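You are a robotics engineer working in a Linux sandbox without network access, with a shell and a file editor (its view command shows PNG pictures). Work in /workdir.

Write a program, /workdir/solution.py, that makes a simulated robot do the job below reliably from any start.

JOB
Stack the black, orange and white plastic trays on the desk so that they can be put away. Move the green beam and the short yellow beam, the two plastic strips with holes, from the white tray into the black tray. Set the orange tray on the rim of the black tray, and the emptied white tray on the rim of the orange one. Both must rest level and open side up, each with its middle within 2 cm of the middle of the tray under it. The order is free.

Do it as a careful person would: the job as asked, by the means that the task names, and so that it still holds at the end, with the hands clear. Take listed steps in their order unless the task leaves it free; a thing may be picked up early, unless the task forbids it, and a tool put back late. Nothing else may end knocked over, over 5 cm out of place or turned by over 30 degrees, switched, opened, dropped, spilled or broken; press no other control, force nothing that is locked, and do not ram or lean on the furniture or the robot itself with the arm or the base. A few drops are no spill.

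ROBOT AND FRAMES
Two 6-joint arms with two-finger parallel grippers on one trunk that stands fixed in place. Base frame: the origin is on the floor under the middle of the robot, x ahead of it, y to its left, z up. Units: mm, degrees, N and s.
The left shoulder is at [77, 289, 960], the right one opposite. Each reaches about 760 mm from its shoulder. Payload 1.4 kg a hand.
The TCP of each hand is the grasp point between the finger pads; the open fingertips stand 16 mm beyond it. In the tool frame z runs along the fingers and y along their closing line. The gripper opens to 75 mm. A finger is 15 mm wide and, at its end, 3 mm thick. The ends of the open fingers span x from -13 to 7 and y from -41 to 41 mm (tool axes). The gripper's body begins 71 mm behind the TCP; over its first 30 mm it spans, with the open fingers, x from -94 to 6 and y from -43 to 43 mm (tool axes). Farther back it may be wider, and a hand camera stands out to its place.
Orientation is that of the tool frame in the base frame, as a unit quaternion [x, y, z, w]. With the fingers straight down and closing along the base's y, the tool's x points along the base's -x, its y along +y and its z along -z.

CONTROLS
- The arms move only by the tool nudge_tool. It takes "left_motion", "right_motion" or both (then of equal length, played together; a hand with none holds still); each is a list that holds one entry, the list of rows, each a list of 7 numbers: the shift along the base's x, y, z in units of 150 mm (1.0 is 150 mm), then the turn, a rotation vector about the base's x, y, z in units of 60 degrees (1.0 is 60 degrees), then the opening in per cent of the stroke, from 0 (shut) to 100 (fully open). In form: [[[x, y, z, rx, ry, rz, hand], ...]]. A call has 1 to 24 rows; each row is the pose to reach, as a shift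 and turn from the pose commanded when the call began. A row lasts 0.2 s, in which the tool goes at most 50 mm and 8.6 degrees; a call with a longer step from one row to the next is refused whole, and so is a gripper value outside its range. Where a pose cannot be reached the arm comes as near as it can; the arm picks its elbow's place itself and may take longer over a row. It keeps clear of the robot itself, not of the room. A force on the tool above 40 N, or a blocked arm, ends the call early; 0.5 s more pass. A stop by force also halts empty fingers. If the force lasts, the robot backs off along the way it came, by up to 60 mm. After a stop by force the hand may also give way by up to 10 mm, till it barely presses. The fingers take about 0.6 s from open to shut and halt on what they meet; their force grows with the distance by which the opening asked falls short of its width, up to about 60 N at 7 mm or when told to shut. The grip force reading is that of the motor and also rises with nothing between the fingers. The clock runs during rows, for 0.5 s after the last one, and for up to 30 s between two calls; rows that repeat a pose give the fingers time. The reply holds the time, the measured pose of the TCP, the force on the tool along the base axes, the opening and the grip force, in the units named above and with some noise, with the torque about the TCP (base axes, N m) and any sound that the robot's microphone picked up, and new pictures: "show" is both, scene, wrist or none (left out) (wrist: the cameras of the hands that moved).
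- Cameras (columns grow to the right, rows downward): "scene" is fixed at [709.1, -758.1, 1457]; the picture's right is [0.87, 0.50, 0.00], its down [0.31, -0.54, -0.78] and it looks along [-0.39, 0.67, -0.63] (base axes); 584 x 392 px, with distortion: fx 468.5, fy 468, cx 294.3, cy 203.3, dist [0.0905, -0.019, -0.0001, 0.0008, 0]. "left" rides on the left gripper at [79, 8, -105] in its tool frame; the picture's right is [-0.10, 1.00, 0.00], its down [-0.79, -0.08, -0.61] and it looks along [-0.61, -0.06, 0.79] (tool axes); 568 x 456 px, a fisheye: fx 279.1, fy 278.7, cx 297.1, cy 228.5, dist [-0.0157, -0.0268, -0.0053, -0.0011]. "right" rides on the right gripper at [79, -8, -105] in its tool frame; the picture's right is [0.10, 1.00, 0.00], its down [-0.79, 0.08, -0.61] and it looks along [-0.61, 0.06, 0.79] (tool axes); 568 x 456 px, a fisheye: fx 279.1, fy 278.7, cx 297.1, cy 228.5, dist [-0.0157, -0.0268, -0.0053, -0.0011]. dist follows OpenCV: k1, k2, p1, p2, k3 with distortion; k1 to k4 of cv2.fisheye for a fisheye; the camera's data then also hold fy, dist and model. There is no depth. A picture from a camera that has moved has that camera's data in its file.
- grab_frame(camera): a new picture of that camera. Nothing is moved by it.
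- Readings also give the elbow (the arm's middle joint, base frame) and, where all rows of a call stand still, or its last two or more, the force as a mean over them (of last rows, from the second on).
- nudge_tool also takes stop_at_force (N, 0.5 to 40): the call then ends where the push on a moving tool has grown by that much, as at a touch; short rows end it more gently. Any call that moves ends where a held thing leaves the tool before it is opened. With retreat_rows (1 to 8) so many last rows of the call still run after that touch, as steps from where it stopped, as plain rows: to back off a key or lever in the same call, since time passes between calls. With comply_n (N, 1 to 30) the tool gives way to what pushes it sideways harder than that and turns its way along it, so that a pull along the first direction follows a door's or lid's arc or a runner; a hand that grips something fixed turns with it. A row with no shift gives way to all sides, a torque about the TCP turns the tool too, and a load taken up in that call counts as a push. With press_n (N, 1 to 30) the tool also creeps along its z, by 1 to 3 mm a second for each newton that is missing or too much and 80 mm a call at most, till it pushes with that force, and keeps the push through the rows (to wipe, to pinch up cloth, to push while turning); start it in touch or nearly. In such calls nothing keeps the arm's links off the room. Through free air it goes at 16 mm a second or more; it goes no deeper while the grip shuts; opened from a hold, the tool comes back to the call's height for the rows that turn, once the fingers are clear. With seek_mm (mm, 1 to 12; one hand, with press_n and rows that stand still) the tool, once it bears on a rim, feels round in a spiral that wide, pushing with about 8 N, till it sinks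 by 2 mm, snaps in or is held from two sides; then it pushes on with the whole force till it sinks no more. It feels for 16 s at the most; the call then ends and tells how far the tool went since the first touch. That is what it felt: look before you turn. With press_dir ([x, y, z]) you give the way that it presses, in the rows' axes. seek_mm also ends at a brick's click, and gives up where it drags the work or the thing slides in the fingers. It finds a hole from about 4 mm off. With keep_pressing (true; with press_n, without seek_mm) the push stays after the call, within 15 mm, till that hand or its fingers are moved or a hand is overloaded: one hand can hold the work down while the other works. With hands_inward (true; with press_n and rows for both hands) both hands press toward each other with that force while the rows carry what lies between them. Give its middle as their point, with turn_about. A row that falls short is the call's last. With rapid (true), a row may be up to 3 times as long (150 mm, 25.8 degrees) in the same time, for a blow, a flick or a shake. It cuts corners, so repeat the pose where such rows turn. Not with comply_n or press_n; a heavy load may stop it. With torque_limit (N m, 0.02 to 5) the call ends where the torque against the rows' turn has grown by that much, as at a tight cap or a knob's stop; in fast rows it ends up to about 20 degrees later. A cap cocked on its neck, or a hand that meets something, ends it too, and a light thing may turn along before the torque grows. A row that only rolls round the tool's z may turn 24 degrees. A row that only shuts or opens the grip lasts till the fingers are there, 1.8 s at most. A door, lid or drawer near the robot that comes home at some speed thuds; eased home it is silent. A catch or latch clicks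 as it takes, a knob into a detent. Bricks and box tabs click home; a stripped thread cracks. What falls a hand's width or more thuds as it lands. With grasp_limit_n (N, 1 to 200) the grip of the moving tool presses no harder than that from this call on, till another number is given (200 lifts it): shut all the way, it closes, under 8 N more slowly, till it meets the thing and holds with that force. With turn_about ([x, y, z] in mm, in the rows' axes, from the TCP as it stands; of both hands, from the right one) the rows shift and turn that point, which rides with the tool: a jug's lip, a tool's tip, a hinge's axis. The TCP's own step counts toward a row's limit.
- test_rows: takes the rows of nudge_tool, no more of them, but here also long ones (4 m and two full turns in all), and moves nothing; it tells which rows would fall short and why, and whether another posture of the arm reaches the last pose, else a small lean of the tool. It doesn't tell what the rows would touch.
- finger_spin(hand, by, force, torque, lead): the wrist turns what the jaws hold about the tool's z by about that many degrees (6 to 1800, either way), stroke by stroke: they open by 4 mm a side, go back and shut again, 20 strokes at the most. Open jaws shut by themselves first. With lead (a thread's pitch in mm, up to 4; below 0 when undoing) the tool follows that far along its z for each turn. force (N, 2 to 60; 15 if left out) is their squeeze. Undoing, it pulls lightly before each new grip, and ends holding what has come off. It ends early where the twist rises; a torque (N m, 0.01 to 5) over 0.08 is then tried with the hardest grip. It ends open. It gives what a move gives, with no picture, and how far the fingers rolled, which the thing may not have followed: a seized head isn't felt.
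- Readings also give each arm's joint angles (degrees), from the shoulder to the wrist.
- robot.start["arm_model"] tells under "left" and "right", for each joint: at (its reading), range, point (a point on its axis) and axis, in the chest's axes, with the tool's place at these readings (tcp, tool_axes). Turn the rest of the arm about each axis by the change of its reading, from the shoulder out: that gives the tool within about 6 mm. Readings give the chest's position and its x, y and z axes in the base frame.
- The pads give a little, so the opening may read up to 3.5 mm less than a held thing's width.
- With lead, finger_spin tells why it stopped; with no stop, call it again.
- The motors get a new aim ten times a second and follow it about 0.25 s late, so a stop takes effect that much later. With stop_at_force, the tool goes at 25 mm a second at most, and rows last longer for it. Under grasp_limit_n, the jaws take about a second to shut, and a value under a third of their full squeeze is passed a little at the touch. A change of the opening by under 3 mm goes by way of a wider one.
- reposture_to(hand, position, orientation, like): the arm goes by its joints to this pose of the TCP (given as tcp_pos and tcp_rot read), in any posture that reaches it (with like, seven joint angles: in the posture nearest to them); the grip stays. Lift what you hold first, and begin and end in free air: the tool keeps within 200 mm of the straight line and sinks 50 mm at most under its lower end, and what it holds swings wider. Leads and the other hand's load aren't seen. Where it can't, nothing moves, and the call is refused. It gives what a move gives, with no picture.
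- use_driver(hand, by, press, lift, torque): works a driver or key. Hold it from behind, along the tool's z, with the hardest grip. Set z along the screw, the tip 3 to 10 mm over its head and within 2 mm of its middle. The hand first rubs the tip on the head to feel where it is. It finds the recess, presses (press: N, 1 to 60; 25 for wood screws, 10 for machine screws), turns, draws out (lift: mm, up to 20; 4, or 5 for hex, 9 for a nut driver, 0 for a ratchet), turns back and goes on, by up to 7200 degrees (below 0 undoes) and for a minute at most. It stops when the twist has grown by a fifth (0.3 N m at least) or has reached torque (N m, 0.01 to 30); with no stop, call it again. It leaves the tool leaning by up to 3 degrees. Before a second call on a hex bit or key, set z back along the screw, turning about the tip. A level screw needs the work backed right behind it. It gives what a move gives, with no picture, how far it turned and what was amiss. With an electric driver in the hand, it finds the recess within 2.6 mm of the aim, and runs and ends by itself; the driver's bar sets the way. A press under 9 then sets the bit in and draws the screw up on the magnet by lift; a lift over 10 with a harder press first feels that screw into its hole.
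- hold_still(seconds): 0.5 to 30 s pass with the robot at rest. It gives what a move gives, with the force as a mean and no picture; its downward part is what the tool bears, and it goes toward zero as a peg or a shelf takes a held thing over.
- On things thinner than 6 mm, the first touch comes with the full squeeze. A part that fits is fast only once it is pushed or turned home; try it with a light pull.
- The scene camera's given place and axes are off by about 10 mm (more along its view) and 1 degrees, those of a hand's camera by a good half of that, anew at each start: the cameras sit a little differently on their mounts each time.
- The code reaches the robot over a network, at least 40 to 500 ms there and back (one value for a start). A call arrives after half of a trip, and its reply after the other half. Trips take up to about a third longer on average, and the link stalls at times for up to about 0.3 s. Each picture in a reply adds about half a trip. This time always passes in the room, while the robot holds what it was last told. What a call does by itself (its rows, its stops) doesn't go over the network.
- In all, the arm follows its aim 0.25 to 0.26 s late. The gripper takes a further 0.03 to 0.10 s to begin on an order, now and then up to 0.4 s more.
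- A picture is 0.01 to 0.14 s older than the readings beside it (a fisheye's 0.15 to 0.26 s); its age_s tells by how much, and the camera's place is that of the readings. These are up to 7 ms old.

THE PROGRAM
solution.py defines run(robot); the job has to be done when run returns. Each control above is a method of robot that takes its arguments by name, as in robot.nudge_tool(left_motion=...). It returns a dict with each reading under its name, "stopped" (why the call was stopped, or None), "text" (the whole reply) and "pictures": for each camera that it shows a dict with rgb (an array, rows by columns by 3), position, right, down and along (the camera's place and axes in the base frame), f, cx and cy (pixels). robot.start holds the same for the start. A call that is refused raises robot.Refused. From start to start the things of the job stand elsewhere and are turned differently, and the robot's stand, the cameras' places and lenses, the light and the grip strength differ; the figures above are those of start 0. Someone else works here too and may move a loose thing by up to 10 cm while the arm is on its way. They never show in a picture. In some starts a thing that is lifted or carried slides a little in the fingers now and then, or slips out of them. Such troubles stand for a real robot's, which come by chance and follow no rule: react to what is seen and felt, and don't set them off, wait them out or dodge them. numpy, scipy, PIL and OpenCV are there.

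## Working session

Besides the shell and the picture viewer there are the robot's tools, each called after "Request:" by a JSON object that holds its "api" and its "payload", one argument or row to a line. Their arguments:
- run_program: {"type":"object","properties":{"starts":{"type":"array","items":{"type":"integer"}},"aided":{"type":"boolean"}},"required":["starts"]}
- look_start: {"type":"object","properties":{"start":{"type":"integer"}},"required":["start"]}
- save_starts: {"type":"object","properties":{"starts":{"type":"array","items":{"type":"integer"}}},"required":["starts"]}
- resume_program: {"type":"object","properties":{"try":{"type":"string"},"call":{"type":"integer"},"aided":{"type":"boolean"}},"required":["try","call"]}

Start 0 reads:
time_s: 0.0
left_tcp_pos: [317.8, 108.0, 965.8]
left_tcp_rot: [-0.001, 1.0, 0.0, 0.004]
left_contact_force: [-0.4, 1.3, 0.5]
left_ft_torque: [0.01, 0.02, 0.02]
left_grip_width: 74.9
left_gripper_force: 0.2
left_joint angles: [32.6, 18.6, 0.0, 86.1, 75.0, 90.2, 32.6]
left_elbow: [146.5, 244.3, 1209.7]
right_tcp_pos: [257.9, -464.9, 1015.4]
right_tcp_rot: [0.003, 1.0, -0.006, -0.002]
right_contact_force: [-0.4, 0.2, -0.2]
right_ft_torque: [-0.01, -0.01, -0.04]
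right_grip_width: 74.9
right_gripper_force: 0.0
right_joint angles: [-33.9, 4.7, 0.0, 91.6, 83.4, 90.7, -33.7]
right_elbow: [95.5, -322.5, 1222.2]
chest position: [0.3, 0.1, 960.0]
chest axes: [[1.0, 0.0, 0.0], [0.0, 1.0, 0.0], [0.0, 0.0, 1.0]]
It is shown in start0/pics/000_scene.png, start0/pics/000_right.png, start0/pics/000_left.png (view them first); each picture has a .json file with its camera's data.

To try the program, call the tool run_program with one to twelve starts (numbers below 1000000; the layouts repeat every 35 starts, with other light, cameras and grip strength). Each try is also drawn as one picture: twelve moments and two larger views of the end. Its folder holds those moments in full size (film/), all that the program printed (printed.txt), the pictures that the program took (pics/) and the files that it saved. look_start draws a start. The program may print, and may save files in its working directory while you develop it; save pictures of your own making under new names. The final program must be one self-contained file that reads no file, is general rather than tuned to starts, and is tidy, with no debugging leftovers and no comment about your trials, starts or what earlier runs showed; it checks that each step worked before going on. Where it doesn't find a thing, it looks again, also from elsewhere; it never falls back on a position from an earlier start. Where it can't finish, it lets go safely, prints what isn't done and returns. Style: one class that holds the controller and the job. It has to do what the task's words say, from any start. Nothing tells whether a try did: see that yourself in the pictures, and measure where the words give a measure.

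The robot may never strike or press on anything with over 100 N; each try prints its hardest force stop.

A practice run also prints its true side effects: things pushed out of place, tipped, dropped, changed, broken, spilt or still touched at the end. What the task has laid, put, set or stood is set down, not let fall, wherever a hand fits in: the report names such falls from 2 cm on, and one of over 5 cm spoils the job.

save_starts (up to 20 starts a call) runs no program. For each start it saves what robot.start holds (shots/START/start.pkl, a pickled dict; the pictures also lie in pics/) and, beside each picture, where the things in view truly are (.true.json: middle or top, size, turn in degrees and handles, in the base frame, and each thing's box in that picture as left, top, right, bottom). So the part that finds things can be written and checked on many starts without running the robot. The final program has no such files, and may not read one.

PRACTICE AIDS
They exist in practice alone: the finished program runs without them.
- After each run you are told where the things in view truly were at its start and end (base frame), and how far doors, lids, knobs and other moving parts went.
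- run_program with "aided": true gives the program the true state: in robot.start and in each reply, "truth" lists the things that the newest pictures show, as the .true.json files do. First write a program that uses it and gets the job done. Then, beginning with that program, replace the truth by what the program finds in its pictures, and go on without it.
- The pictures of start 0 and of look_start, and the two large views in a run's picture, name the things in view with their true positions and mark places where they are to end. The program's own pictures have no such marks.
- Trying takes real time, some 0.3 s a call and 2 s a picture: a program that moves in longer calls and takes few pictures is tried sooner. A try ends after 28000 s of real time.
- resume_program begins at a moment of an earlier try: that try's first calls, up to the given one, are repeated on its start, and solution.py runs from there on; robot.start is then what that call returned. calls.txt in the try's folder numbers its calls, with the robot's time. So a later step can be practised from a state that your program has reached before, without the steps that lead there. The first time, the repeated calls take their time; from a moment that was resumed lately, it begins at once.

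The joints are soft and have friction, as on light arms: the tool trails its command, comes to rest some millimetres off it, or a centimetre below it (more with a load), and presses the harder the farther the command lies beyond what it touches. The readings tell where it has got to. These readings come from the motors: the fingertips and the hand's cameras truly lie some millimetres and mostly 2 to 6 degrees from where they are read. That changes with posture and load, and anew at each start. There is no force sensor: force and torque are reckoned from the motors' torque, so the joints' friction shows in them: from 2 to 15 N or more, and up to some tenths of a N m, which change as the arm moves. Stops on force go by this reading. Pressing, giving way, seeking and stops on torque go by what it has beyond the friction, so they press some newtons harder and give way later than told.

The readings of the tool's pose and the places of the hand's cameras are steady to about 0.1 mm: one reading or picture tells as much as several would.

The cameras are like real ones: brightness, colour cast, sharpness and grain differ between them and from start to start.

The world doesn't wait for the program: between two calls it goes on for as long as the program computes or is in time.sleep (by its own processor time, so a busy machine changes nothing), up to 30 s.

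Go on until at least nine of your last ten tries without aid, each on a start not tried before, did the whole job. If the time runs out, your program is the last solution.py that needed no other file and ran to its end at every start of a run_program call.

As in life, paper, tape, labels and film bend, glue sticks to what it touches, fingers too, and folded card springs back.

```bash
cd /workdir; ls -laR . | head -50; for f in start0/pics/*.json; do echo $f; cat $f; echo; done; nproc; free -g; python3 -c "import sys, numpy, scipy, cv2, PIL; print(sys.version, numpy.__version__, scipy.__version__, cv2.__version__, PIL.__version__)"; pip list 2>/dev/null
```

```text
.:
total 16
drwxr-xr-x  4 agent agent 4096 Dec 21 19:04 .
drwxr-xr-x 22 root  root  4096 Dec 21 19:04 ..
drwxr-xr-x  2 agent agent 4096 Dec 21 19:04 pics
drwxr-xr-x  3 agent agent 4096 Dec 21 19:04 start0

./pics:
total 8
drwxr-xr-x 2 agent agent 4096 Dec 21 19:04 .
drwxr-xr-x 4 agent agent 4096 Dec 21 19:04 ..

./start0:
total 12
drwxr-xr-x 3 agent agent 4096 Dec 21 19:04 .
drwxr-xr-x 4 agent agent 4096 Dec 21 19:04 ..
drwxr-xr-x 2 agent agent 4096 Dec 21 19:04 pics

./start0/pics:
total 996
drwxr-xr-x 2 agent agent   4096 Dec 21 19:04 .
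drwxr-xr-x 3 agent agent   4096 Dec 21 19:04 ..
-rw-r--r-- 1 agent agent    274 Jan  1  1970 000_left.json
-rw-r--r-- 1 agent agent 350317 Jan  1  1970 000_left.png
-rw-r--r-- 1 agent agent    277 Jan  1  1970 000_right.json
-rw-r--r-- 1 agent agent 337380 Jan  1  1970 000_right.png
-rw-r--r-- 1 agent agent    273 Jan  1  1970 000_scene.json
-rw-r--r-- 1 agent agent 307007 Jan  1  1970 000_scene.png
start0/pics/000_left.json
{"position": [237.9, 115.7, 1070.5], "right": [0.0962, 0.9953, 0.0019], "down": [0.7818, -0.0769, 0.6187], "along": [0.616, -0.0581, -0.7856], "f": 279.1, "cx": 297.1, "cy": 228.5, "fy": 278.7, "dist": [-0.0157, -0.0268, -0.0053, -0.0011], "model": "fisheye", "age_s": 0.23}
start0/pics/000_right.json
{"position": [178.9, -471.3, 1121.5], "right": [-0.0933, 0.9956, -0.0119], "down": [0.7884, 0.0812, 0.6098], "along": [0.6081, 0.0476, -0.7925], "f": 279.1, "cx": 297.1, "cy": 228.5, "fy": 278.7, "dist": [-0.0157, -0.0268, -0.0053, -0.0011], "model": "fisheye", "age_s": 0.249}
start0/pics/000_scene.json
{"position": [709.1, -758.1, 1457.0], "right": [0.8655, 0.5009, 0.0], "down": [0.3148, -0.544, -0.7778], "along": [-0.3896, 0.6732, -0.6286], "f": 468.5, "cx": 294.3, "cy": 203.3, "fy": 468.0, "dist": [0.0905, -0.019, -0.0001, 0.0008, 0], "model": "radial", "age_s": 0.123}
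2
               total        used        free      shared  buff/cache   available
Mem:               3           0           3           0           0           3
Swap:              0           0           0
3.13.15 (main, Aug  5 2026, 12:25:43) [GCC 15.3.0] 2.3.5 1.16.1 4.12.0 12.3.0
```

View /workdir/start0/pics/000_scene.png

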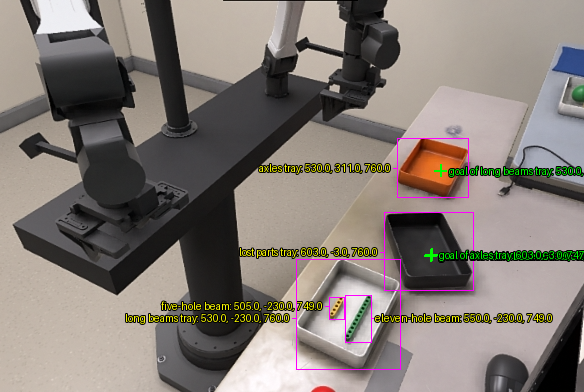

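View /workdir/start0/pics/000_right.png

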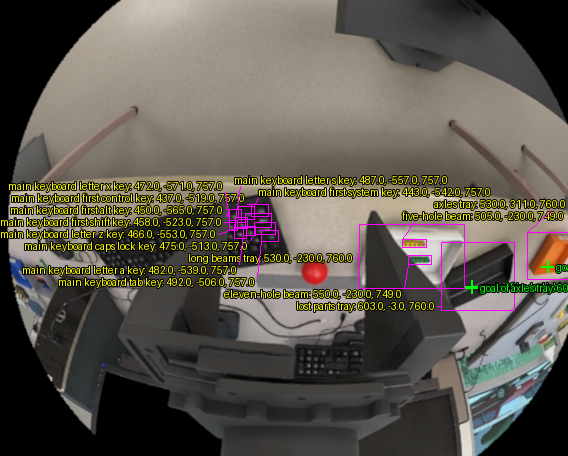

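View /workdir/start0/pics/000_left.png

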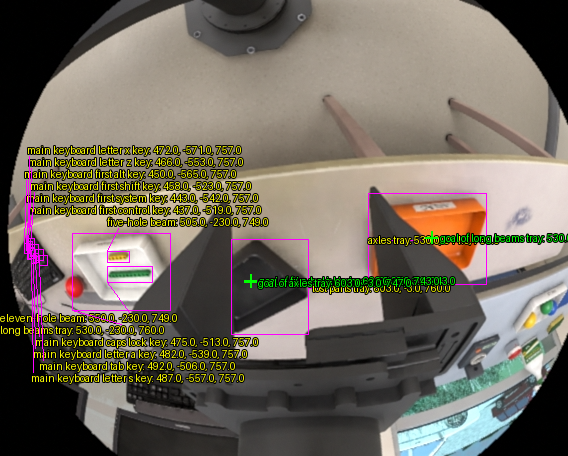

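Request:
{"api": "save_starts", "payload": {
  "starts": [0,1,2,3,4,5,6,7,8,9,10,11,12,13,14,15,16,17,18,19]
}}

```text
shots/0: start.pkl, pics/000_scene.true.json, pics/000_right.true.json, pics/000_left.true.json
shots/1: start.pkl, pics/000_scene.true.json, pics/000_right.true.json, pics/000_left.true.json
shots/2: start.pkl, pics/000_scene.true.json, pics/000_right.true.json, pics/000_left.true.json
shots/3: start.pkl, pics/000_scene.true.json, pics/000_right.true.json, pics/000_left.true.json
shots/4: start.pkl, pics/000_scene.true.json, pics/000_right.true.json, pics/000_left.true.json
shots/5: start.pkl, pics/000_scene.true.json, pics/000_right.true.json, pics/000_left.true.json
shots/6: start.pkl, pics/000_scene.true.json, pics/000_right.true.json, pics/000_left.true.json
shots/7: start.pkl, pics/000_scene.true.json, pics/000_right.true.json, pics/000_left.true.json
shots/8: start.pkl, pics/000_scene.true.json, pics/000_right.true.json, pics/000_left.true.json
shots/9: start.pkl, pics/000_scene.true.json, pics/000_right.true.json, pics/000_left.true.json
shots/10: start.pkl, pics/000_scene.true.json, pics/000_right.true.json, pics/000_left.true.json
shots/11: start.pkl, pics/000_scene.true.json, pics/000_right.true.json, pics/000_left.true.json
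shots/12: start.pkl, pics/000_scene.true.json, pics/000_right.true.json, pics/000_left.true.json
shots/13: start.pkl, pics/000_scene.true.json, pics/000_right.true.json, pics/000_left.true.json
shots/14: start.pkl, pics/000_scene.true.json, pics/000_right.true.json, pics/000_left.true.json
shots/15: start.pkl, pics/000_scene.true.json, pics/000_right.true.json, pics/000_left.true.json
shots/16: start.pkl, pics/000_scene.true.json, pics/000_right.true.json, pics/000_left.true.json
shots/17: start.pkl, pics/000_scene.true.json, pics/000_right.true.json, pics/000_left.true.json
shots/18: start.pkl, pics/000_scene.true.json, pics/000_right.true.json, pics/000_left.true.json
shots/19: start.pkl, pics/000_scene.true.json, pics/000_right.true.json, pics/000_left.true.json
```

```bash
cd /workdir; ls shots/0 shots/0/pics; cat shots/0/pics/000_scene.true.json; echo; python3 -c "
import pickle
d=pickle.load(open('shots/0/start.pkl','rb'))
for k,v in d.items():
    if k=='pictures':
        for c,p in v.items():
            print(c,{a:(b if a!='rgb' else b.shape) for a,b in p.items()})
    else: print(k,':',v)
"
```

```text
shots/0:
pics
start.pkl

shots/0/pics:
000_left.json
000_left.png
000_left.true.json
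000_right.json
000_right.png
000_right.true.json
000_scene.json
000_scene.png
000_scene.true.json
{"time_s": 0.0, "things": [{"name": "eleven-hole beam", "centre": [550.0, -230.0, 749.0], "size": [109.0, 10.0, 10.0], "yaw": -90.0, "tilt": 0, "foot_top_z": [744.0, 754.0], "box": [345, 295, 371, 342]}, {"name": "lost parts tray", "top": [603.0, -3.0, 743.0], "size": [178.0, 118.0], "yaw": 124.0}, {"name": "five-hole beam", "centre": [505.0, -230.0, 749.0], "size": [49.0, 10.0, 10.0], "yaw": -90.0, "tilt": 0, "foot_top_z": [744.0, 754.0], "box": [329, 297, 344, 319]}, {"name": "axles tray", "centre": [530.0, 311.0, 760.0], "size": [190.0, 130.0, 40.0], "yaw": -90.0, "tilt": 0, "foot_top_z": [740.0, 780.0], "box": [397, 138, 468, 197]}, {"name": "lost parts tray", "centre": [603.0, -3.0, 760.0], "size": [190.0, 130.0, 40.0], "yaw": 124.0, "tilt": 0, "foot_top_z": [740.0, 780.0], "box": [384, 212, 473, 290]}, {"name": "long beams tray", "centre": [530.0, -230.0, 760.0], "size": [190.0, 130.0, 40.0], "yaw": -90.0, "tilt": 0, "foot_top_z": [740.0, 780.0], "box": [296, 259, 400, 369]}, {"name": "main keyboard first control key", "centre": [437.0, -519.0, 757.0], "handles": [[437.0, -519.0, 761.0]], "moves": "slides", "axis": [0.0, 0.0, -1.0], "now": -0.0, "shut_open": [0.0, 4.0]}, {"name": "main keyboard first system key", "centre": [443.0, -542.0, 757.0], "handles": [[443.0, -542.0, 761.0]], "moves": "slides", "axis": [0.0, 0.0, -1.0], "now": -0.0, "shut_open": [0.0, 4.0]}, {"name": "main keyboard first shift key", "centre": [458.0, -523.0, 757.0], "handles": [[458.0, -523.0, 761.0]], "moves": "slides", "axis": [0.0, 0.0, -1.0], "now": -0.0, "shut_open": [0.0, 4.0]}, {"name": "main keyboard first alt key", "centre": [450.0, -565.0, 757.0], "handles": [[450.0, -565.0, 761.0]], "moves":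 "slides", "axis": [0.0, 0.0, -1.0], "now": -0.0, "shut_open": [0.0, 4.0]}, {"name": "main keyboard caps lock key", "centre": [475.0, -513.0, 757.0], "handles": [[475.0, -513.0, 761.0]], "moves": "slides", "axis": [0.0, 0.0, -1.0], "now": -0.0, "shut_open": [0.0, 4.0]}, {"name": "main keyboard letter z key", "centre": [466.0, -553.0, 757.0], "handles": [[466.0, -553.0, 761.0]], "moves": "slides", "axis": [0.0, 0.0, -1.0], "now": -0.0, "shut_open": [0.0, 4.0]}, {"name": "main keyboard letter a key", "centre": [482.0, -539.0, 757.0], "handles": [[482.0, -539.0, 761.0]], "moves": "slides", "axis": [0.0, 0.0, -1.0], "now": -0.0, "shut_open": [0.0, 4.0]}, {"name": "main keyboard letter x key", "centre": [472.0, -571.0, 757.0], "handles": [[472.0, -571.0, 761.0]], "moves": "slides", "axis": [0.0, 0.0, -1.0], "now": -0.0, "shut_open": [0.0, 4.0]}, {"name": "main keyboard tab key", "centre": [492.0, -506.0, 757.0], "handles": [[492.0, -506.0, 761.0]], "moves": "slides", "axis": [0.0, 0.0, -1.0], "now": -0.0, "shut_open": [0.0, 4.0]}, {"name": "main keyboard letter s key", "centre": [487.0, -557.0, 757.0], "handles": [[487.0, -557.0, 761.0]], "moves": "slides", "axis": [0.0, 0.0, -1.0], "now": -0.0, "shut_open": [0.0, 4.0]}]}
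stopped : None
text : time_s: 0.0
left_tcp_pos: [317.8, 108.0, 965.8]
left_tcp_rot: [-0.001, 1.0, 0.0, 0.004]
left_contact_force: [-0.4, 1.3, 0.5]
left_ft_torque: [0.01, 0.02, 0.02]
left_grip_width: 74.9
left_gripper_force: 0.2
left_joint angles: [32.6, 18.6, 0.0, 86.1, 75.0, 90.2, 32.6]
left_elbow: [146.5, 244.3, 1209.7]
right_tcp_pos: [257.9, -464.9, 1015.4]
right_tcp_rot: [0.003, 1.0, -0.006, -0.002]
right_contact_force: [-0.4, 0.2, -0.2]
right_ft_torque: [-0.01, -0.01, -0.04]
right_grip_width: 74.9
right_gripper_force: 0.0
right_joint angles: [-33.9, 4.7, 0.0, 91.6, 83.4, 90.7, -33.7]
right_elbow: [95.5, -322.5, 1222.2]
chest position: [0.3, 0.1, 960.0]
chest axes: [[1.0, 0.0, 0.0], [0.0, 1.0, 0.0], [0.0, 0.0, 1.0]]
time_s : 0.0
left_tcp_pos : [317.8, 108.0, 965.8]
left_tcp_rot : [-0.001, 1.0, 0.0, 0.004]
left_contact_force : [-0.4, 1.3, 0.5]
left_ft_torque : [0.01, 0.02, 0.02]
left_grip_width : 74.9
left_gripper_force : 0.2
left_joint angles : [32.6, 18.6, 0.0, 86.1, 75.0, 90.2, 32.6]
left_elbow : [146.5, 244.3, 1209.7]
right_tcp_pos : [257.9, -464.9, 1015.4]
right_tcp_rot : [0.003, 1.0, -0.006, -0.002]
right_contact_force : [-0.4, 0.2, -0.2]
right_ft_torque : [-0.01, -0.01, -0.04]
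right_grip_width : 74.9
right_gripper_force : 0.0
right_joint angles : [-33.9, 4.7, 0.0, 91.6, 83.4, 90.7, -33.7]
right_elbow : [95.5, -322.5, 1222.2]
chest position : [0.3, 0.1, 960.0]
chest axes : [[1.0, 0.0, 0.0], [0.0, 1.0, 0.0], [0.0, 0.0, 1.0]]
scene {'position': array([ 709.1, -758.1, 1457. ]), 'right': array([0.8655, 0.5009, 0.    ]), 'down': array([ 0.3148, -0.544 , -0.7778]), 'along': array([-0.3896,  0.6732, -0.6286]), 'f': 468.5, 'cx': 294.3, 'cy': 203.3, 'fy': 468.0, 'dist': array([ 0.0905, -0.019 , -0.0001,  0.0008,  0.    ]), 'model': 'radial', 'age_s': 0.123, 'rgb': (392, 584, 3)}
right {'position': array([ 178.9, -471.3, 1121.5]), 'right': array([-0.0933,  0.9956, -0.0119]), 'down': array([0.7884, 0.0812, 0.6098]), 'along': array([ 0.6081,  0.0476, -0.7925]), 'f': 279.1, 'cx': 297.1, 'cy': 228.5, 'fy': 278.7, 'dist': array([-0.0157, -0.0268, -0.0053, -0.0011]), 'model': 'fisheye', 'age_s': 0.249, 'rgb': (456, 568, 3)}
left {'position': array([ 237.9,  115.7, 1070.5]), 'right': array([0.0962, 0.9953, 0.0019]), 'down': array([ 0.7818, -0.0769,  0.6187]), 'along': array([ 0.616 , -0.0581, -0.7856]), 'f': 279.1, 'cx': 297.1, 'cy': 228.5, 'fy': 278.7, 'dist': array([-0.0157, -0.0268, -0.0053, -0.0011]), 'model': 'fisheye', 'age_s': 0.23, 'rgb': (456, 568, 3)}
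arm_model : {'left': {'at': [32.56, 18.56, 0.0, 86.07, 75.04, 90.25, 32.61], 'range': [[-148.0, 173.0], [-88.0, 118.0], [0.0, 0.0], [2.0, 175.0], [-88.0, 88.0], [2.0, 178.0], [-118.0, 118.0]], 'point': [[60.0, 300.0, -40.9], [76.8, 289.2, 0.0], [76.8, 289.2, 0.0], [147.7, 244.0, 250.3], [360.2, 108.3, 246.5], [393.9, 86.8, 172.7], [360.9, 108.1, 137.2]], 'axis': [[0.0, 0.0, -1.0], [0.5382, 0.8428, 0.0], [0.0, 0.0, 0.0], [0.5382, 0.8428, 0.0], [0.5382, 0.8428, 0.0], [0.8428, -0.5382, 0.0058], [-0.0072, -0.0005, 1.0]], 'slides': [False, False, False, False, False, False, False], 'tcp': [317.8, 108.1, 5.8], 'tool_axes': [[-1.0, -0.0009, -0.0072], [-0.001, 1.0, 0.0005], [0.0072, 0.0005, -1.0]]}, 'right': {'at': [-33.93, 4.71, 0.0, 91.65, 83.38, 90.69, -33.68], 'range': [[-148.0, 173.0], [-88.0, 118.0], [0.0, 0.0], [2.0, 175.0], [-88.0, 88.0], [2.0, 178.0], [-118.0, 118.0]], 'point': [[60.0, -300.0, -40.9], [76.6, -311.1, 0.0], [76.6, -311.1, 0.0], [94.6, -323.2, 263.1], [302.1, -462.9, 295.6], [335.2, -485.1, 221.8], [302.3, -463.5, 186.3]], 'axis': [[0.0, 0.0, 1.0], [0.5582, 0.8297, 0.0], [0.0, 0.0, 0.0], [0.5582, 0.8297, 0.0], [0.5582, 0.8297, 0.0], [-0.8297, 0.5582, -0.0045], [-0.003, -0.0125, -0.9999]], 'slides': [False, False, False, False, False, False, False], 'tcp': [257.9, -465.0, 55.5], 'tool_axes': [[-1.0, 0.0044, 0.0029], [0.0044, 0.9999, -0.0125], [-0.003, -0.0125, -0.9999]]}}
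```

Request:
{"api": "save_starts", "payload": {
  "starts": [20,21,22,23,24,25,26,27,28,29,30,31,32,33,34]
}}

```text
shots/20: start.pkl, pics/000_scene.true.json, pics/000_right.true.json, pics/000_left.true.json
shots/21: start.pkl, pics/000_scene.true.json, pics/000_right.true.json, pics/000_left.true.json
shots/22: start.pkl, pics/000_scene.true.json, pics/000_right.true.json, pics/000_left.true.json
shots/23: start.pkl, pics/000_scene.true.json, pics/000_right.true.json, pics/000_left.true.json
shots/24: start.pkl, pics/000_scene.true.json, pics/000_right.true.json, pics/000_left.true.json
shots/25: start.pkl, pics/000_scene.true.json, pics/000_right.true.json, pics/000_left.true.json
shots/26: start.pkl, pics/000_scene.true.json, pics/000_right.true.json, pics/000_left.true.json
shots/27: start.pkl, pics/000_scene.true.json, pics/000_right.true.json, pics/000_left.true.json
shots/28: start.pkl, pics/000_scene.true.json, pics/000_right.true.json, pics/000_left.true.json
shots/29: start.pkl, pics/000_scene.true.json, pics/000_right.true.json, pics/000_left.true.json
shots/30: start.pkl, pics/000_scene.true.json, pics/000_right.true.json, pics/000_left.true.json
shots/31: start.pkl, pics/000_scene.true.json, pics/000_right.true.json, pics/000_left.true.json
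shots/32: start.pkl, pics/000_scene.true.json, pics/000_right.true.json, pics/000_left.true.json
shots/33: start.pkl, pics/000_scene.true.json, pics/000_right.true.json, pics/000_left.true.json
shots/34: start.pkl, pics/000_scene.true.json, pics/000_right.true.json, pics/000_left.true.json
```

```bash
cd /workdir; mkdir -p dev; cat > dev/common.py <<'E'
import json, pickle, numpy as np, cv2
def load(s):
    d=pickle.load(open(f'/workdir/shots/{s}/start.pkl','rb'))
    T={}
    for c in ('scene','left','right'):
        for t in json.load(open(f'/workdir/shots/{s}/pics/000_{c}.true.json'))['things']:
            if 'centre' in t: T.setdefault(t['name'],t)
    return d,T
E
python3 - <<'E'
import sys; sys.path.insert(0,'dev')
from common import *
names=set()
for s in range(35):
    d,T=load(s)
    names|=set(T)
    out=f'{s:2d} '
    for n in ['long beams tray','lost parts tray','axles tray','eleven-hole beam','five-hole beam']:
        t=T.get(n)
        out+= f"{n[:5]} {[int(x) for x in t['centre']]} {int(t['yaw'])} | " if t else f'{n[:5]} None | '
    print(out)
print([n for n in names if 'key' not in n])
for s in range(35):
    d,T=load(s)
    print(s,d['left_tcp_pos'],d['right_tcp_pos'],d['chest position'],d['pictures']['scene']['position'],d['pictures']['scene']['along'], d['pictures']['scene']['f'],d['pictures']['scene']['rgb'].shape, d['pictures']['left']['f'],d['pictures']['left']['rgb'].shape, [T[n]['size'] for n in ['long beams tray','lost parts tray','axles tray'] if n in T][0])
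E
```

```text
 0 long  [530, -230, 760] -90 | lost  [603, -3, 760] 124 | axles [530, 311, 760] -90 | eleve [550, -230, 749] -90 | five- [505, -230, 749] -90 | 
 1 long  [530, -230, 760] -90 | lost  [531, 82, 760] 168 | axles [574, 322, 760] -90 | eleve [550, -230, 749] -90 | five- [505, -230, 749] -90 | 
 2 long  [530, -230, 760] -90 | lost  [549, 40, 760] -4 | axles [460, 228, 760] -90 | eleve [550, -230, 749] -90 | five- [505, -230, 749] -90 | 
 3 long  [530, -180, 760] -90 | lost  [605, 94, 760] 23 | axles [481, 404, 760] -90 | eleve [550, -180, 749] -90 | five- [505, -180, 749] -90 | 
 4 long  [530, -230, 760] -90 | lost  [475, 22, 760] -84 | axles [592, 348, 760] -90 | eleve [550, -230, 749] -90 | five- [505, -230, 749] -90 | 
 5 long  [480, -180, 760] -90 | lost  [455, 66, 760] -176 | axles [405, 277, 760] -90 | eleve [500, -180, 749] -90 | five- [455, -180, 749] -90 | 
 6 long  [530, -230, 760] -90 | lost  [576, 15, 760] 167 | axles [594, 226, 760] -90 | eleve [550, -230, 749] -90 | five- [505, -230, 749] -90 | 
 7 long  [580, -280, 760] -90 | lost  [649, -38, 760] 35 | axles [647, 295, 760] -90 | eleve [600, -280, 749] -90 | five- [555, -280, 749] -90 | 
 8 long  [530, -180, 760] -90 | lost  [554, 44, 760] 142 | axles [477, 269, 760] -90 | eleve [550, -180, 749] -90 | five- [505, -180, 749] -90 | 
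 9 long  [530, -280, 760] -90 | lost  [505, -30, 760] -85 | axles [501, 277, 760] -90 | eleve [550, -280, 749] -90 | five- [505, -280, 749] -90 | 
10 long  [580, -280, 760] -90 | lost  [594, -45, 760] 57 | axles [656, 182, 760] -90 | eleve [600, -280, 749] -90 | five- [555, -280, 749] -90 | 
11 long  [480, -230, 760] -90 | lost  [456, 56, 760] -172 | axles [535, 336, 760] -90 | eleve [500, -230, 749] -90 | five- [455, -230, 749] -90 | 
12 long  [480, -180, 760] -90 | lost  [539, 158, 760] 158 | axles [541, 379, 760] -90 | eleve [500, -180, 749] -90 | five- [455, -180, 749] -90 | 
13 long  [530, -230, 760] -90 | lost  [501, 69, 760] 156 | axles [594, 334, 760] -90 | eleve [550, -230, 749] -90 | five- [505, -230, 749] -90 | 
14 long  [530, -180, 760] -90 | lost  [505, 59, 760] -102 | axles [473, 331, 760] -90 | eleve [550, -180, 749] -90 | five- [505, -180, 749] -90 | 
15 long  [530, -230, 760] -90 | lost  [504, 2, 760] -89 | axles [539, 327, 760] -90 | eleve [550, -230, 749] -90 | five- [505, -230, 749] -90 | 
16 long  [480, -180, 760] -90 | lost  [524, 45, 760] -47 | axles [439, 278, 760] -90 | eleve [500, -180, 749] -90 | five- [455, -180, 749] -90 | 
17 long  [530, -230, 760] -90 | lost  [468, 29, 760] 99 | axles [600, 258, 760] -90 | eleve [550, -230, 749] -90 | five- [505, -230, 749] -90 | 
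18 long  [480, -180, 760] -90 | lost  [506, 66, 760] -149 | axles [515, 286, 760] -90 | eleve [500, -180, 749] -90 | five- [455, -180, 749] -90 | 
19 long  [530, -180, 760] -90 | lost  [486, 14, 760] 168 | axles [477, 405, 760] -90 | eleve [550, -180, 749] -90 | five- [505, -180, 749] -90 | 
20 long  [480, -230, 760] -90 | lost  [467, -23, 760] 160 | axles [493, 201, 760] -90 | eleve [500, -230, 749] -90 | five- [455, -230, 749] -90 | 
21 long  [480, -230, 760] -90 | lost  [588, 29, 760] -122 | axles [424, 324, 760] -90 | eleve [500, -230, 749] -90 | five- [455, -230, 749] -90 | 
22 long  [580, -230, 760] -90 | lost  [639, 7, 760] 77 | axles [513, 294, 760] -90 | eleve [600, -230, 749] -90 | five- [555, -230, 749] -90 | 
23 long  [530, -180, 760] -90 | lost  [563, 110, 760] -105 | axles [585, 329, 760] -90 | eleve [550, -180, 749] -90 | five- [505, -180, 749] -90 | 
24 long  [530, -230, 760] -90 | lost  [586, 15, 760] 24 | axles [477, 349, 760] -90 | eleve [550, -230, 749] -90 | five- [505, -230, 749] -90 | 
25 long  [530, -230, 760] -90 | lost  [536, 66, 760] 12 | axles [599, 350, 760] -90 | eleve [550, -230, 749] -90 | five- [505, -230, 749] -90 | 
26 long  [530, -180, 760] -90 | lost  [587, 75, 760] 49 | axles [593, 298, 760] -90 | eleve [550, -180, 749] -90 | five- [505, -180, 749] -90 | 
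27 long  [530, -230, 760] -90 | lost  [537, 81, 760] 87 | axles [493, 301, 760] -90 | eleve [550, -230, 749] -90 | five- [505, -230, 749] -90 | 
28 long  [530, -180, 760] -90 | lost  [483, 58, 760] 51 | axles [523, 320, 760] -90 | eleve [550, -180, 749] -90 | five- [505, -180, 749] -90 | 
29 long  [580, -230, 760] -90 | lost  [586, -9, 760] -150 | axles [636, 273, 760] -90 | eleve [600, -230, 749] -90 | five- [555, -230, 749] -90 | 
30 long  [530, -180, 760] -90 | lost  [577, 48, 760] -83 | axles [612, 384, 760] -90 | eleve [550, -180, 749] -90 | five- [505, -180, 749] -90 | 
31 long  [580, -230, 760] -90 | lost  [647, 39, 760] -83 | axles [535, 255, 760] -90 | eleve [600, -230, 749] -90 | five- [555, -230, 749] -90 | 
32 long  [580, -230, 760] -90 | lost  [576, -23, 760] 179 | axles [511, 232, 760] -90 | eleve [600, -230, 749] -90 | five- [555, -230, 749] -90 | 
33 long  [480, -230, 760] -90 | lost  [572, 60, 760] -11 | axles [567, 280, 760] -90 | eleve [500, -230, 749] -90 | five- [455, -230, 749] -90 | 
34 long  [480, -180, 760] -90 | lost  [490, 42, 760] -70 | axles [480, 375, 760] -90 | eleve [500, -180, 749] -90 | five- [455, -180, 749] -90 | 
['red ball', 'long beams tray', 'lost parts tray', 'axles tray', 'five-hole beam', 'eleven-hole beam']
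0 [317.8, 108.0, 965.8] [257.9, -464.9, 1015.4] [0.3, 0.1, 960.0] [ 709.1 -758.1 1457. ] [-0.3896  0.6732 -0.6286] 468.5 (392, 584, 3) 279.1 (456, 568, 3) [190.0, 130.0, 40.0]
1 [369.8, 195.5, 937.2] [336.3, -517.9, 937.9] [-0.0, -0.0, 959.9] [ 687.   706.8 1384. ] [-0.3099 -0.7043 -0.6387] 406.4 (392, 584, 3) 279.1 (456, 568, 3) [190.0, 130.0, 40.0]
2 [314.2, 109.3, 966.7] [318.1, -538.0, 938.2] [-0.1, -0.1, 959.9] [ 520.6 -725.4 1535.3] [-0.0871  0.7113 -0.6975] 466.5 (392, 584, 3) 279.1 (456, 568, 3) [190.0, 130.0, 40.0]
3 [368.3, 217.5, 970.3] [280.4, -436.6, 1001.6] [0.1, 0.1, 960.1] [1091.2  517.2 1444.1] [-0.6919 -0.4243 -0.5841] 533.6 (392, 584, 3) 279.1 (456, 568, 3) [190.0, 130.0, 40.0]
4 [305.0, 136.8, 973.2] [266.1, -462.6, 981.5] [0.1, -0.0, 959.9] [ 370.4  645.3 1559.5] [ 0.0929 -0.6189 -0.78  ] 371.7 (392, 584, 3) 279.1 (456, 568, 3) [190.0, 130.0, 40.0]
5 [300.0, 144.0, 1007.6] [336.9, -511.0, 938.0] [0.0, -0.1, 960.2] [ 526.6 -607.5 1598.2] [-0.1793  0.6206 -0.7634] 449.2 (392, 584, 3) 279.1 (456, 568, 3) [190.0, 130.0, 40.0]
6 [302.9, 142.8, 995.7] [316.4, -540.2, 938.9] [0.1, 0.0, 959.8] [ 513.3 -844.4 1418.7] [-0.0545  0.8222 -0.5666] 527.0 (392, 584, 3) 279.1 (456, 568, 3) [190.0, 130.0, 40.0]
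7 [254.6, 101.0, 1016.3] [250.3, -476.6, 974.4] [-0.0, 0.0, 960.1] [ 701.  -695.2 1570.9] [-0.2104  0.6425 -0.7369] 421.0 (392, 584, 3) 279.1 (456, 568, 3) [190.0, 130.0, 40.0]
8 [308.0, 124.2, 969.5] [267.3, -459.7, 959.5] [0.2, 0.1, 960.1] [ 610.5 -556.8 1623.2] [-0.1951  0.5738 -0.7954] 443.7 (392, 584, 3) 279.1 (456, 568, 3) [190.0, 130.0, 40.0]
9 [363.4, 157.2, 937.7] [305.1, -551.3, 936.9] [0.2, -0.1, 960.2] [ 619.1 -677.9 1585. ] [-0.2174  0.6206 -0.7533] 406.7 (392, 584, 3) 279.1 (456, 568, 3) [190.0, 130.0, 40.0]
10 [265.0, 58.9, 977.8] [241.2, -492.4, 976.3] [0.0, -0.0, 959.9] [ 711.8 -576.2 1633.8] [-0.2113  0.5218 -0.8265] 421.8 (392, 584, 3) 279.1 (456, 568, 3) [190.0, 130.0, 40.0]
11 [297.5, 154.1, 1004.4] [268.2, -458.8, 983.0] [-0.0, 0.0, 960.0] [ 974.8  542.5 1340.7] [-0.6458 -0.5259 -0.5536] 519.8 (392, 584, 3) 279.1 (456, 568, 3) [190.0, 130.0, 40.0]
12 [338.0, 206.9, 966.2] [284.5, -431.3, 988.8] [-0.1, 0.0, 959.9] [ 796.7  552.  1580.2] [-0.4203 -0.4672 -0.7778] 423.8 (392, 584, 3) 279.1 (456, 568, 3) [190.0, 130.0, 40.0]
13 [308.5, 125.7, 965.9] [266.0, -454.7, 1002.5] [0.0, 0.2, 960.0] [ 648.8 -917.1 1782.9] [-0.1566  0.6936 -0.7031] 533.6 (392, 584, 3) 279.1 (456, 568, 3) [190.0, 130.0, 40.0]
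14 [347.1, 191.3, 971.2] [341.1, -505.3, 938.1] [-0.2, 0.0, 960.0] [ 835.5 -386.1 1641.1] [-0.4239  0.4169 -0.8041] 422.7 (392, 584, 3) 279.1 (456, 568, 3) [190.0, 130.0, 40.0]
15 [312.4, 120.2, 999.5] [261.9, -466.3, 983.5] [-0.1, 0.1, 960.0] [ 989.1 -418.5 1520.5] [-0.6228  0.3489 -0.7003] 462.1 (392, 584, 3) 279.1 (456, 568, 3) [190.0, 130.0, 40.0]
16 [335.6, 201.1, 935.9] [370.7, -132.1, 936.9] [-0.1, -0.2, 960.0] [ 793.9 -278.8 1542.2] [-0.4825  0.3434 -0.8057] 399.1 (392, 584, 3) 279.1 (456, 568, 3) [190.0, 130.0, 40.0]
17 [308.9, 125.1, 1000.2] [255.8, -467.9, 985.8] [0.0, 0.1, 960.0] [  47.  -414.9 1615. ] [ 0.4121  0.392  -0.8225] 357.9 (392, 584, 3) 279.1 (456, 568, 3) [190.0, 130.0, 40.0]
18 [345.5, 192.9, 936.8] [269.6, -452.4, 1003.3] [-0.1, -0.0, 959.9] [ 753.9 -659.7 1451.5] [-0.3786  0.6752 -0.633 ] 498.7 (392, 584, 3) 279.1 (456, 568, 3) [190.0, 130.0, 40.0]
19 [302.1, 145.0, 988.5] [277.5, -447.7, 976.2] [0.1, -0.1, 960.1] [1114.9  382.3 1405.2] [-0.7615 -0.3076 -0.5705] 533.6 (392, 584, 3) 279.1 (456, 568, 3) [190.0, 130.0, 40.0]
20 [266.6, 62.5, 976.3] [304.4, -551.3, 937.8] [0.0, 0.0, 960.1] [ 327.6  631.4 1345.2] [ 0.0715 -0.7859 -0.6142] 412.9 (392, 584, 3) 279.1 (456, 568, 3) [190.0, 130.0, 40.0]
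21 [302.4, 143.4, 1010.1] [264.1, -463.0, 980.8] [-0.1, -0.0, 960.1] [ 947.7  226.8 1624.7] [-0.5769 -0.194  -0.7934] 533.6 (392, 584, 3) 279.1 (456, 568, 3) [190.0, 130.0, 40.0]
22 [363.8, 156.5, 937.5] [259.7, -468.3, 1004.1] [0.1, -0.0, 960.2] [ 784.9 -609.  1579. ] [-0.3329  0.5806 -0.743 ] 420.4 (392, 584, 3) 279.1 (456, 568, 3) [190.0, 130.0, 40.0]
23 [286.8, 168.9, 1006.1] [275.0, -443.7, 992.1] [0.0, -0.0, 960.0] [ 941.3  507.1 1493.2] [-0.5379 -0.47   -0.6999] 483.8 (392, 584, 3) 279.1 (456, 568, 3) [190.0, 130.0, 40.0]
24 [354.5, 176.5, 960.1] [262.8, -459.1, 995.8] [0.2, 0.0, 960.0] [1097.3  488.4 1913.1] [-0.5299 -0.334  -0.7795] 533.6 (392, 584, 3) 279.1 (456, 568, 3) [190.0, 130.0, 40.0]
25 [364.8, 146.9, 937.1] [319.7, -93.9, 937.1] [0.2, 0.1, 960.0] [1143.9  274.  1403.2] [-0.7628 -0.222  -0.6073] 533.6 (392, 584, 3) 279.1 (456, 568, 3) [190.0, 130.0, 40.0]
26 [298.5, 147.7, 991.0] [269.6, -453.1, 958.1] [-0.0, -0.0, 960.0] [ 806.  -559.5 1574.7] [-0.3544  0.5714 -0.7402] 478.2 (392, 584, 3) 279.1 (456, 568, 3) [190.0, 130.0, 40.0]
27 [255.9, 91.4, 1002.5] [267.3, -461.0, 993.6] [-0.0, -0.0, 960.0] [1095.5 -722.3 1712.5] [-0.5728  0.4816 -0.6632] 533.6 (392, 584, 3) 279.1 (456, 568, 3) [190.0, 130.0, 40.0]
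28 [381.7, 238.2, 936.7] [270.5, -449.9, 958.1] [0.1, -0.1, 960.0] [1038.1  401.6 1390.2] [-0.6973 -0.398  -0.5961] 533.6 (392, 584, 3) 279.1 (456, 568, 3) [190.0, 130.0, 40.0]
29 [318.1, 96.7, 959.7] [321.4, -537.4, 932.7] [0.0, 0.1, 960.1] [ 856.5 -720.1 1488. ] [-0.3535  0.6791 -0.6434] 498.5 (392, 584, 3) 279.1 (456, 568, 3) [190.0, 130.0, 40.0]
30 [302.6, 143.3, 987.8] [347.9, -505.0, 937.1] [0.1, -0.0, 960.0] [1027.1  345.8 1599.1] [-0.5831 -0.2664 -0.7675] 510.7 (392, 584, 3) 279.1 (456, 568, 3) [190.0, 130.0, 40.0]
31 [298.6, 150.6, 997.1] [259.3, -468.4, 980.6] [-0.2, -0.1, 960.1] [1130.3  391.3 1370. ] [-0.7268 -0.4276 -0.5375] 533.6 (392, 584, 3) 279.1 (456, 568, 3) [190.0, 130.0, 40.0]
32 [263.8, 71.2, 973.2] [312.1, -544.2, 938.0] [0.1, 0.1, 960.0] [1049.2 -109.  1573.9] [-0.6445  0.1031 -0.7576] 533.6 (392, 584, 3) 279.1 (456, 568, 3) [190.0, 130.0, 40.0]
33 [298.4, 157.6, 1021.1] [264.9, -464.8, 1019.0] [0.1, 0.1, 960.0] [ 983.2  506.6 1416.1] [-0.612  -0.5033 -0.6101] 522.0 (392, 584, 3) 279.1 (456, 568, 3) [190.0, 130.0, 40.0]
34 [283.0, 175.1, 993.2] [345.8, -499.3, 937.9] [0.0, 0.0, 960.0] [ 978.9  261.  1597.3] [-0.628  -0.1905 -0.7545] 533.6 (392, 584, 3) 279.1 (456, 568, 3) [190.0, 130.0, 40.0]
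```

```bash
cd /workdir; python3 - <<'E'
import sys; sys.path.insert(0,'dev')
from common import *
for k in range(3):
    ims=[]
    for s in range(12*k,min(35,12*k+12)):
        d,T=load(s)
        im=cv2.resize(d['pictures']['scene']['rgb'][:,:,::-1].copy(),(584,392))
        cv2.putText(im,str(s),(5,25),0,1,(0,255,255),2)
        ims.append(im)
    while len(ims)<12: ims.append(ims[0]*0)
    cv2.imwrite(f'dev/m{k}.png',np.vstack([np.hstack(ims[i*3:i*3+3]) for i in range(4)]))
E
```

```text
(no output)
```

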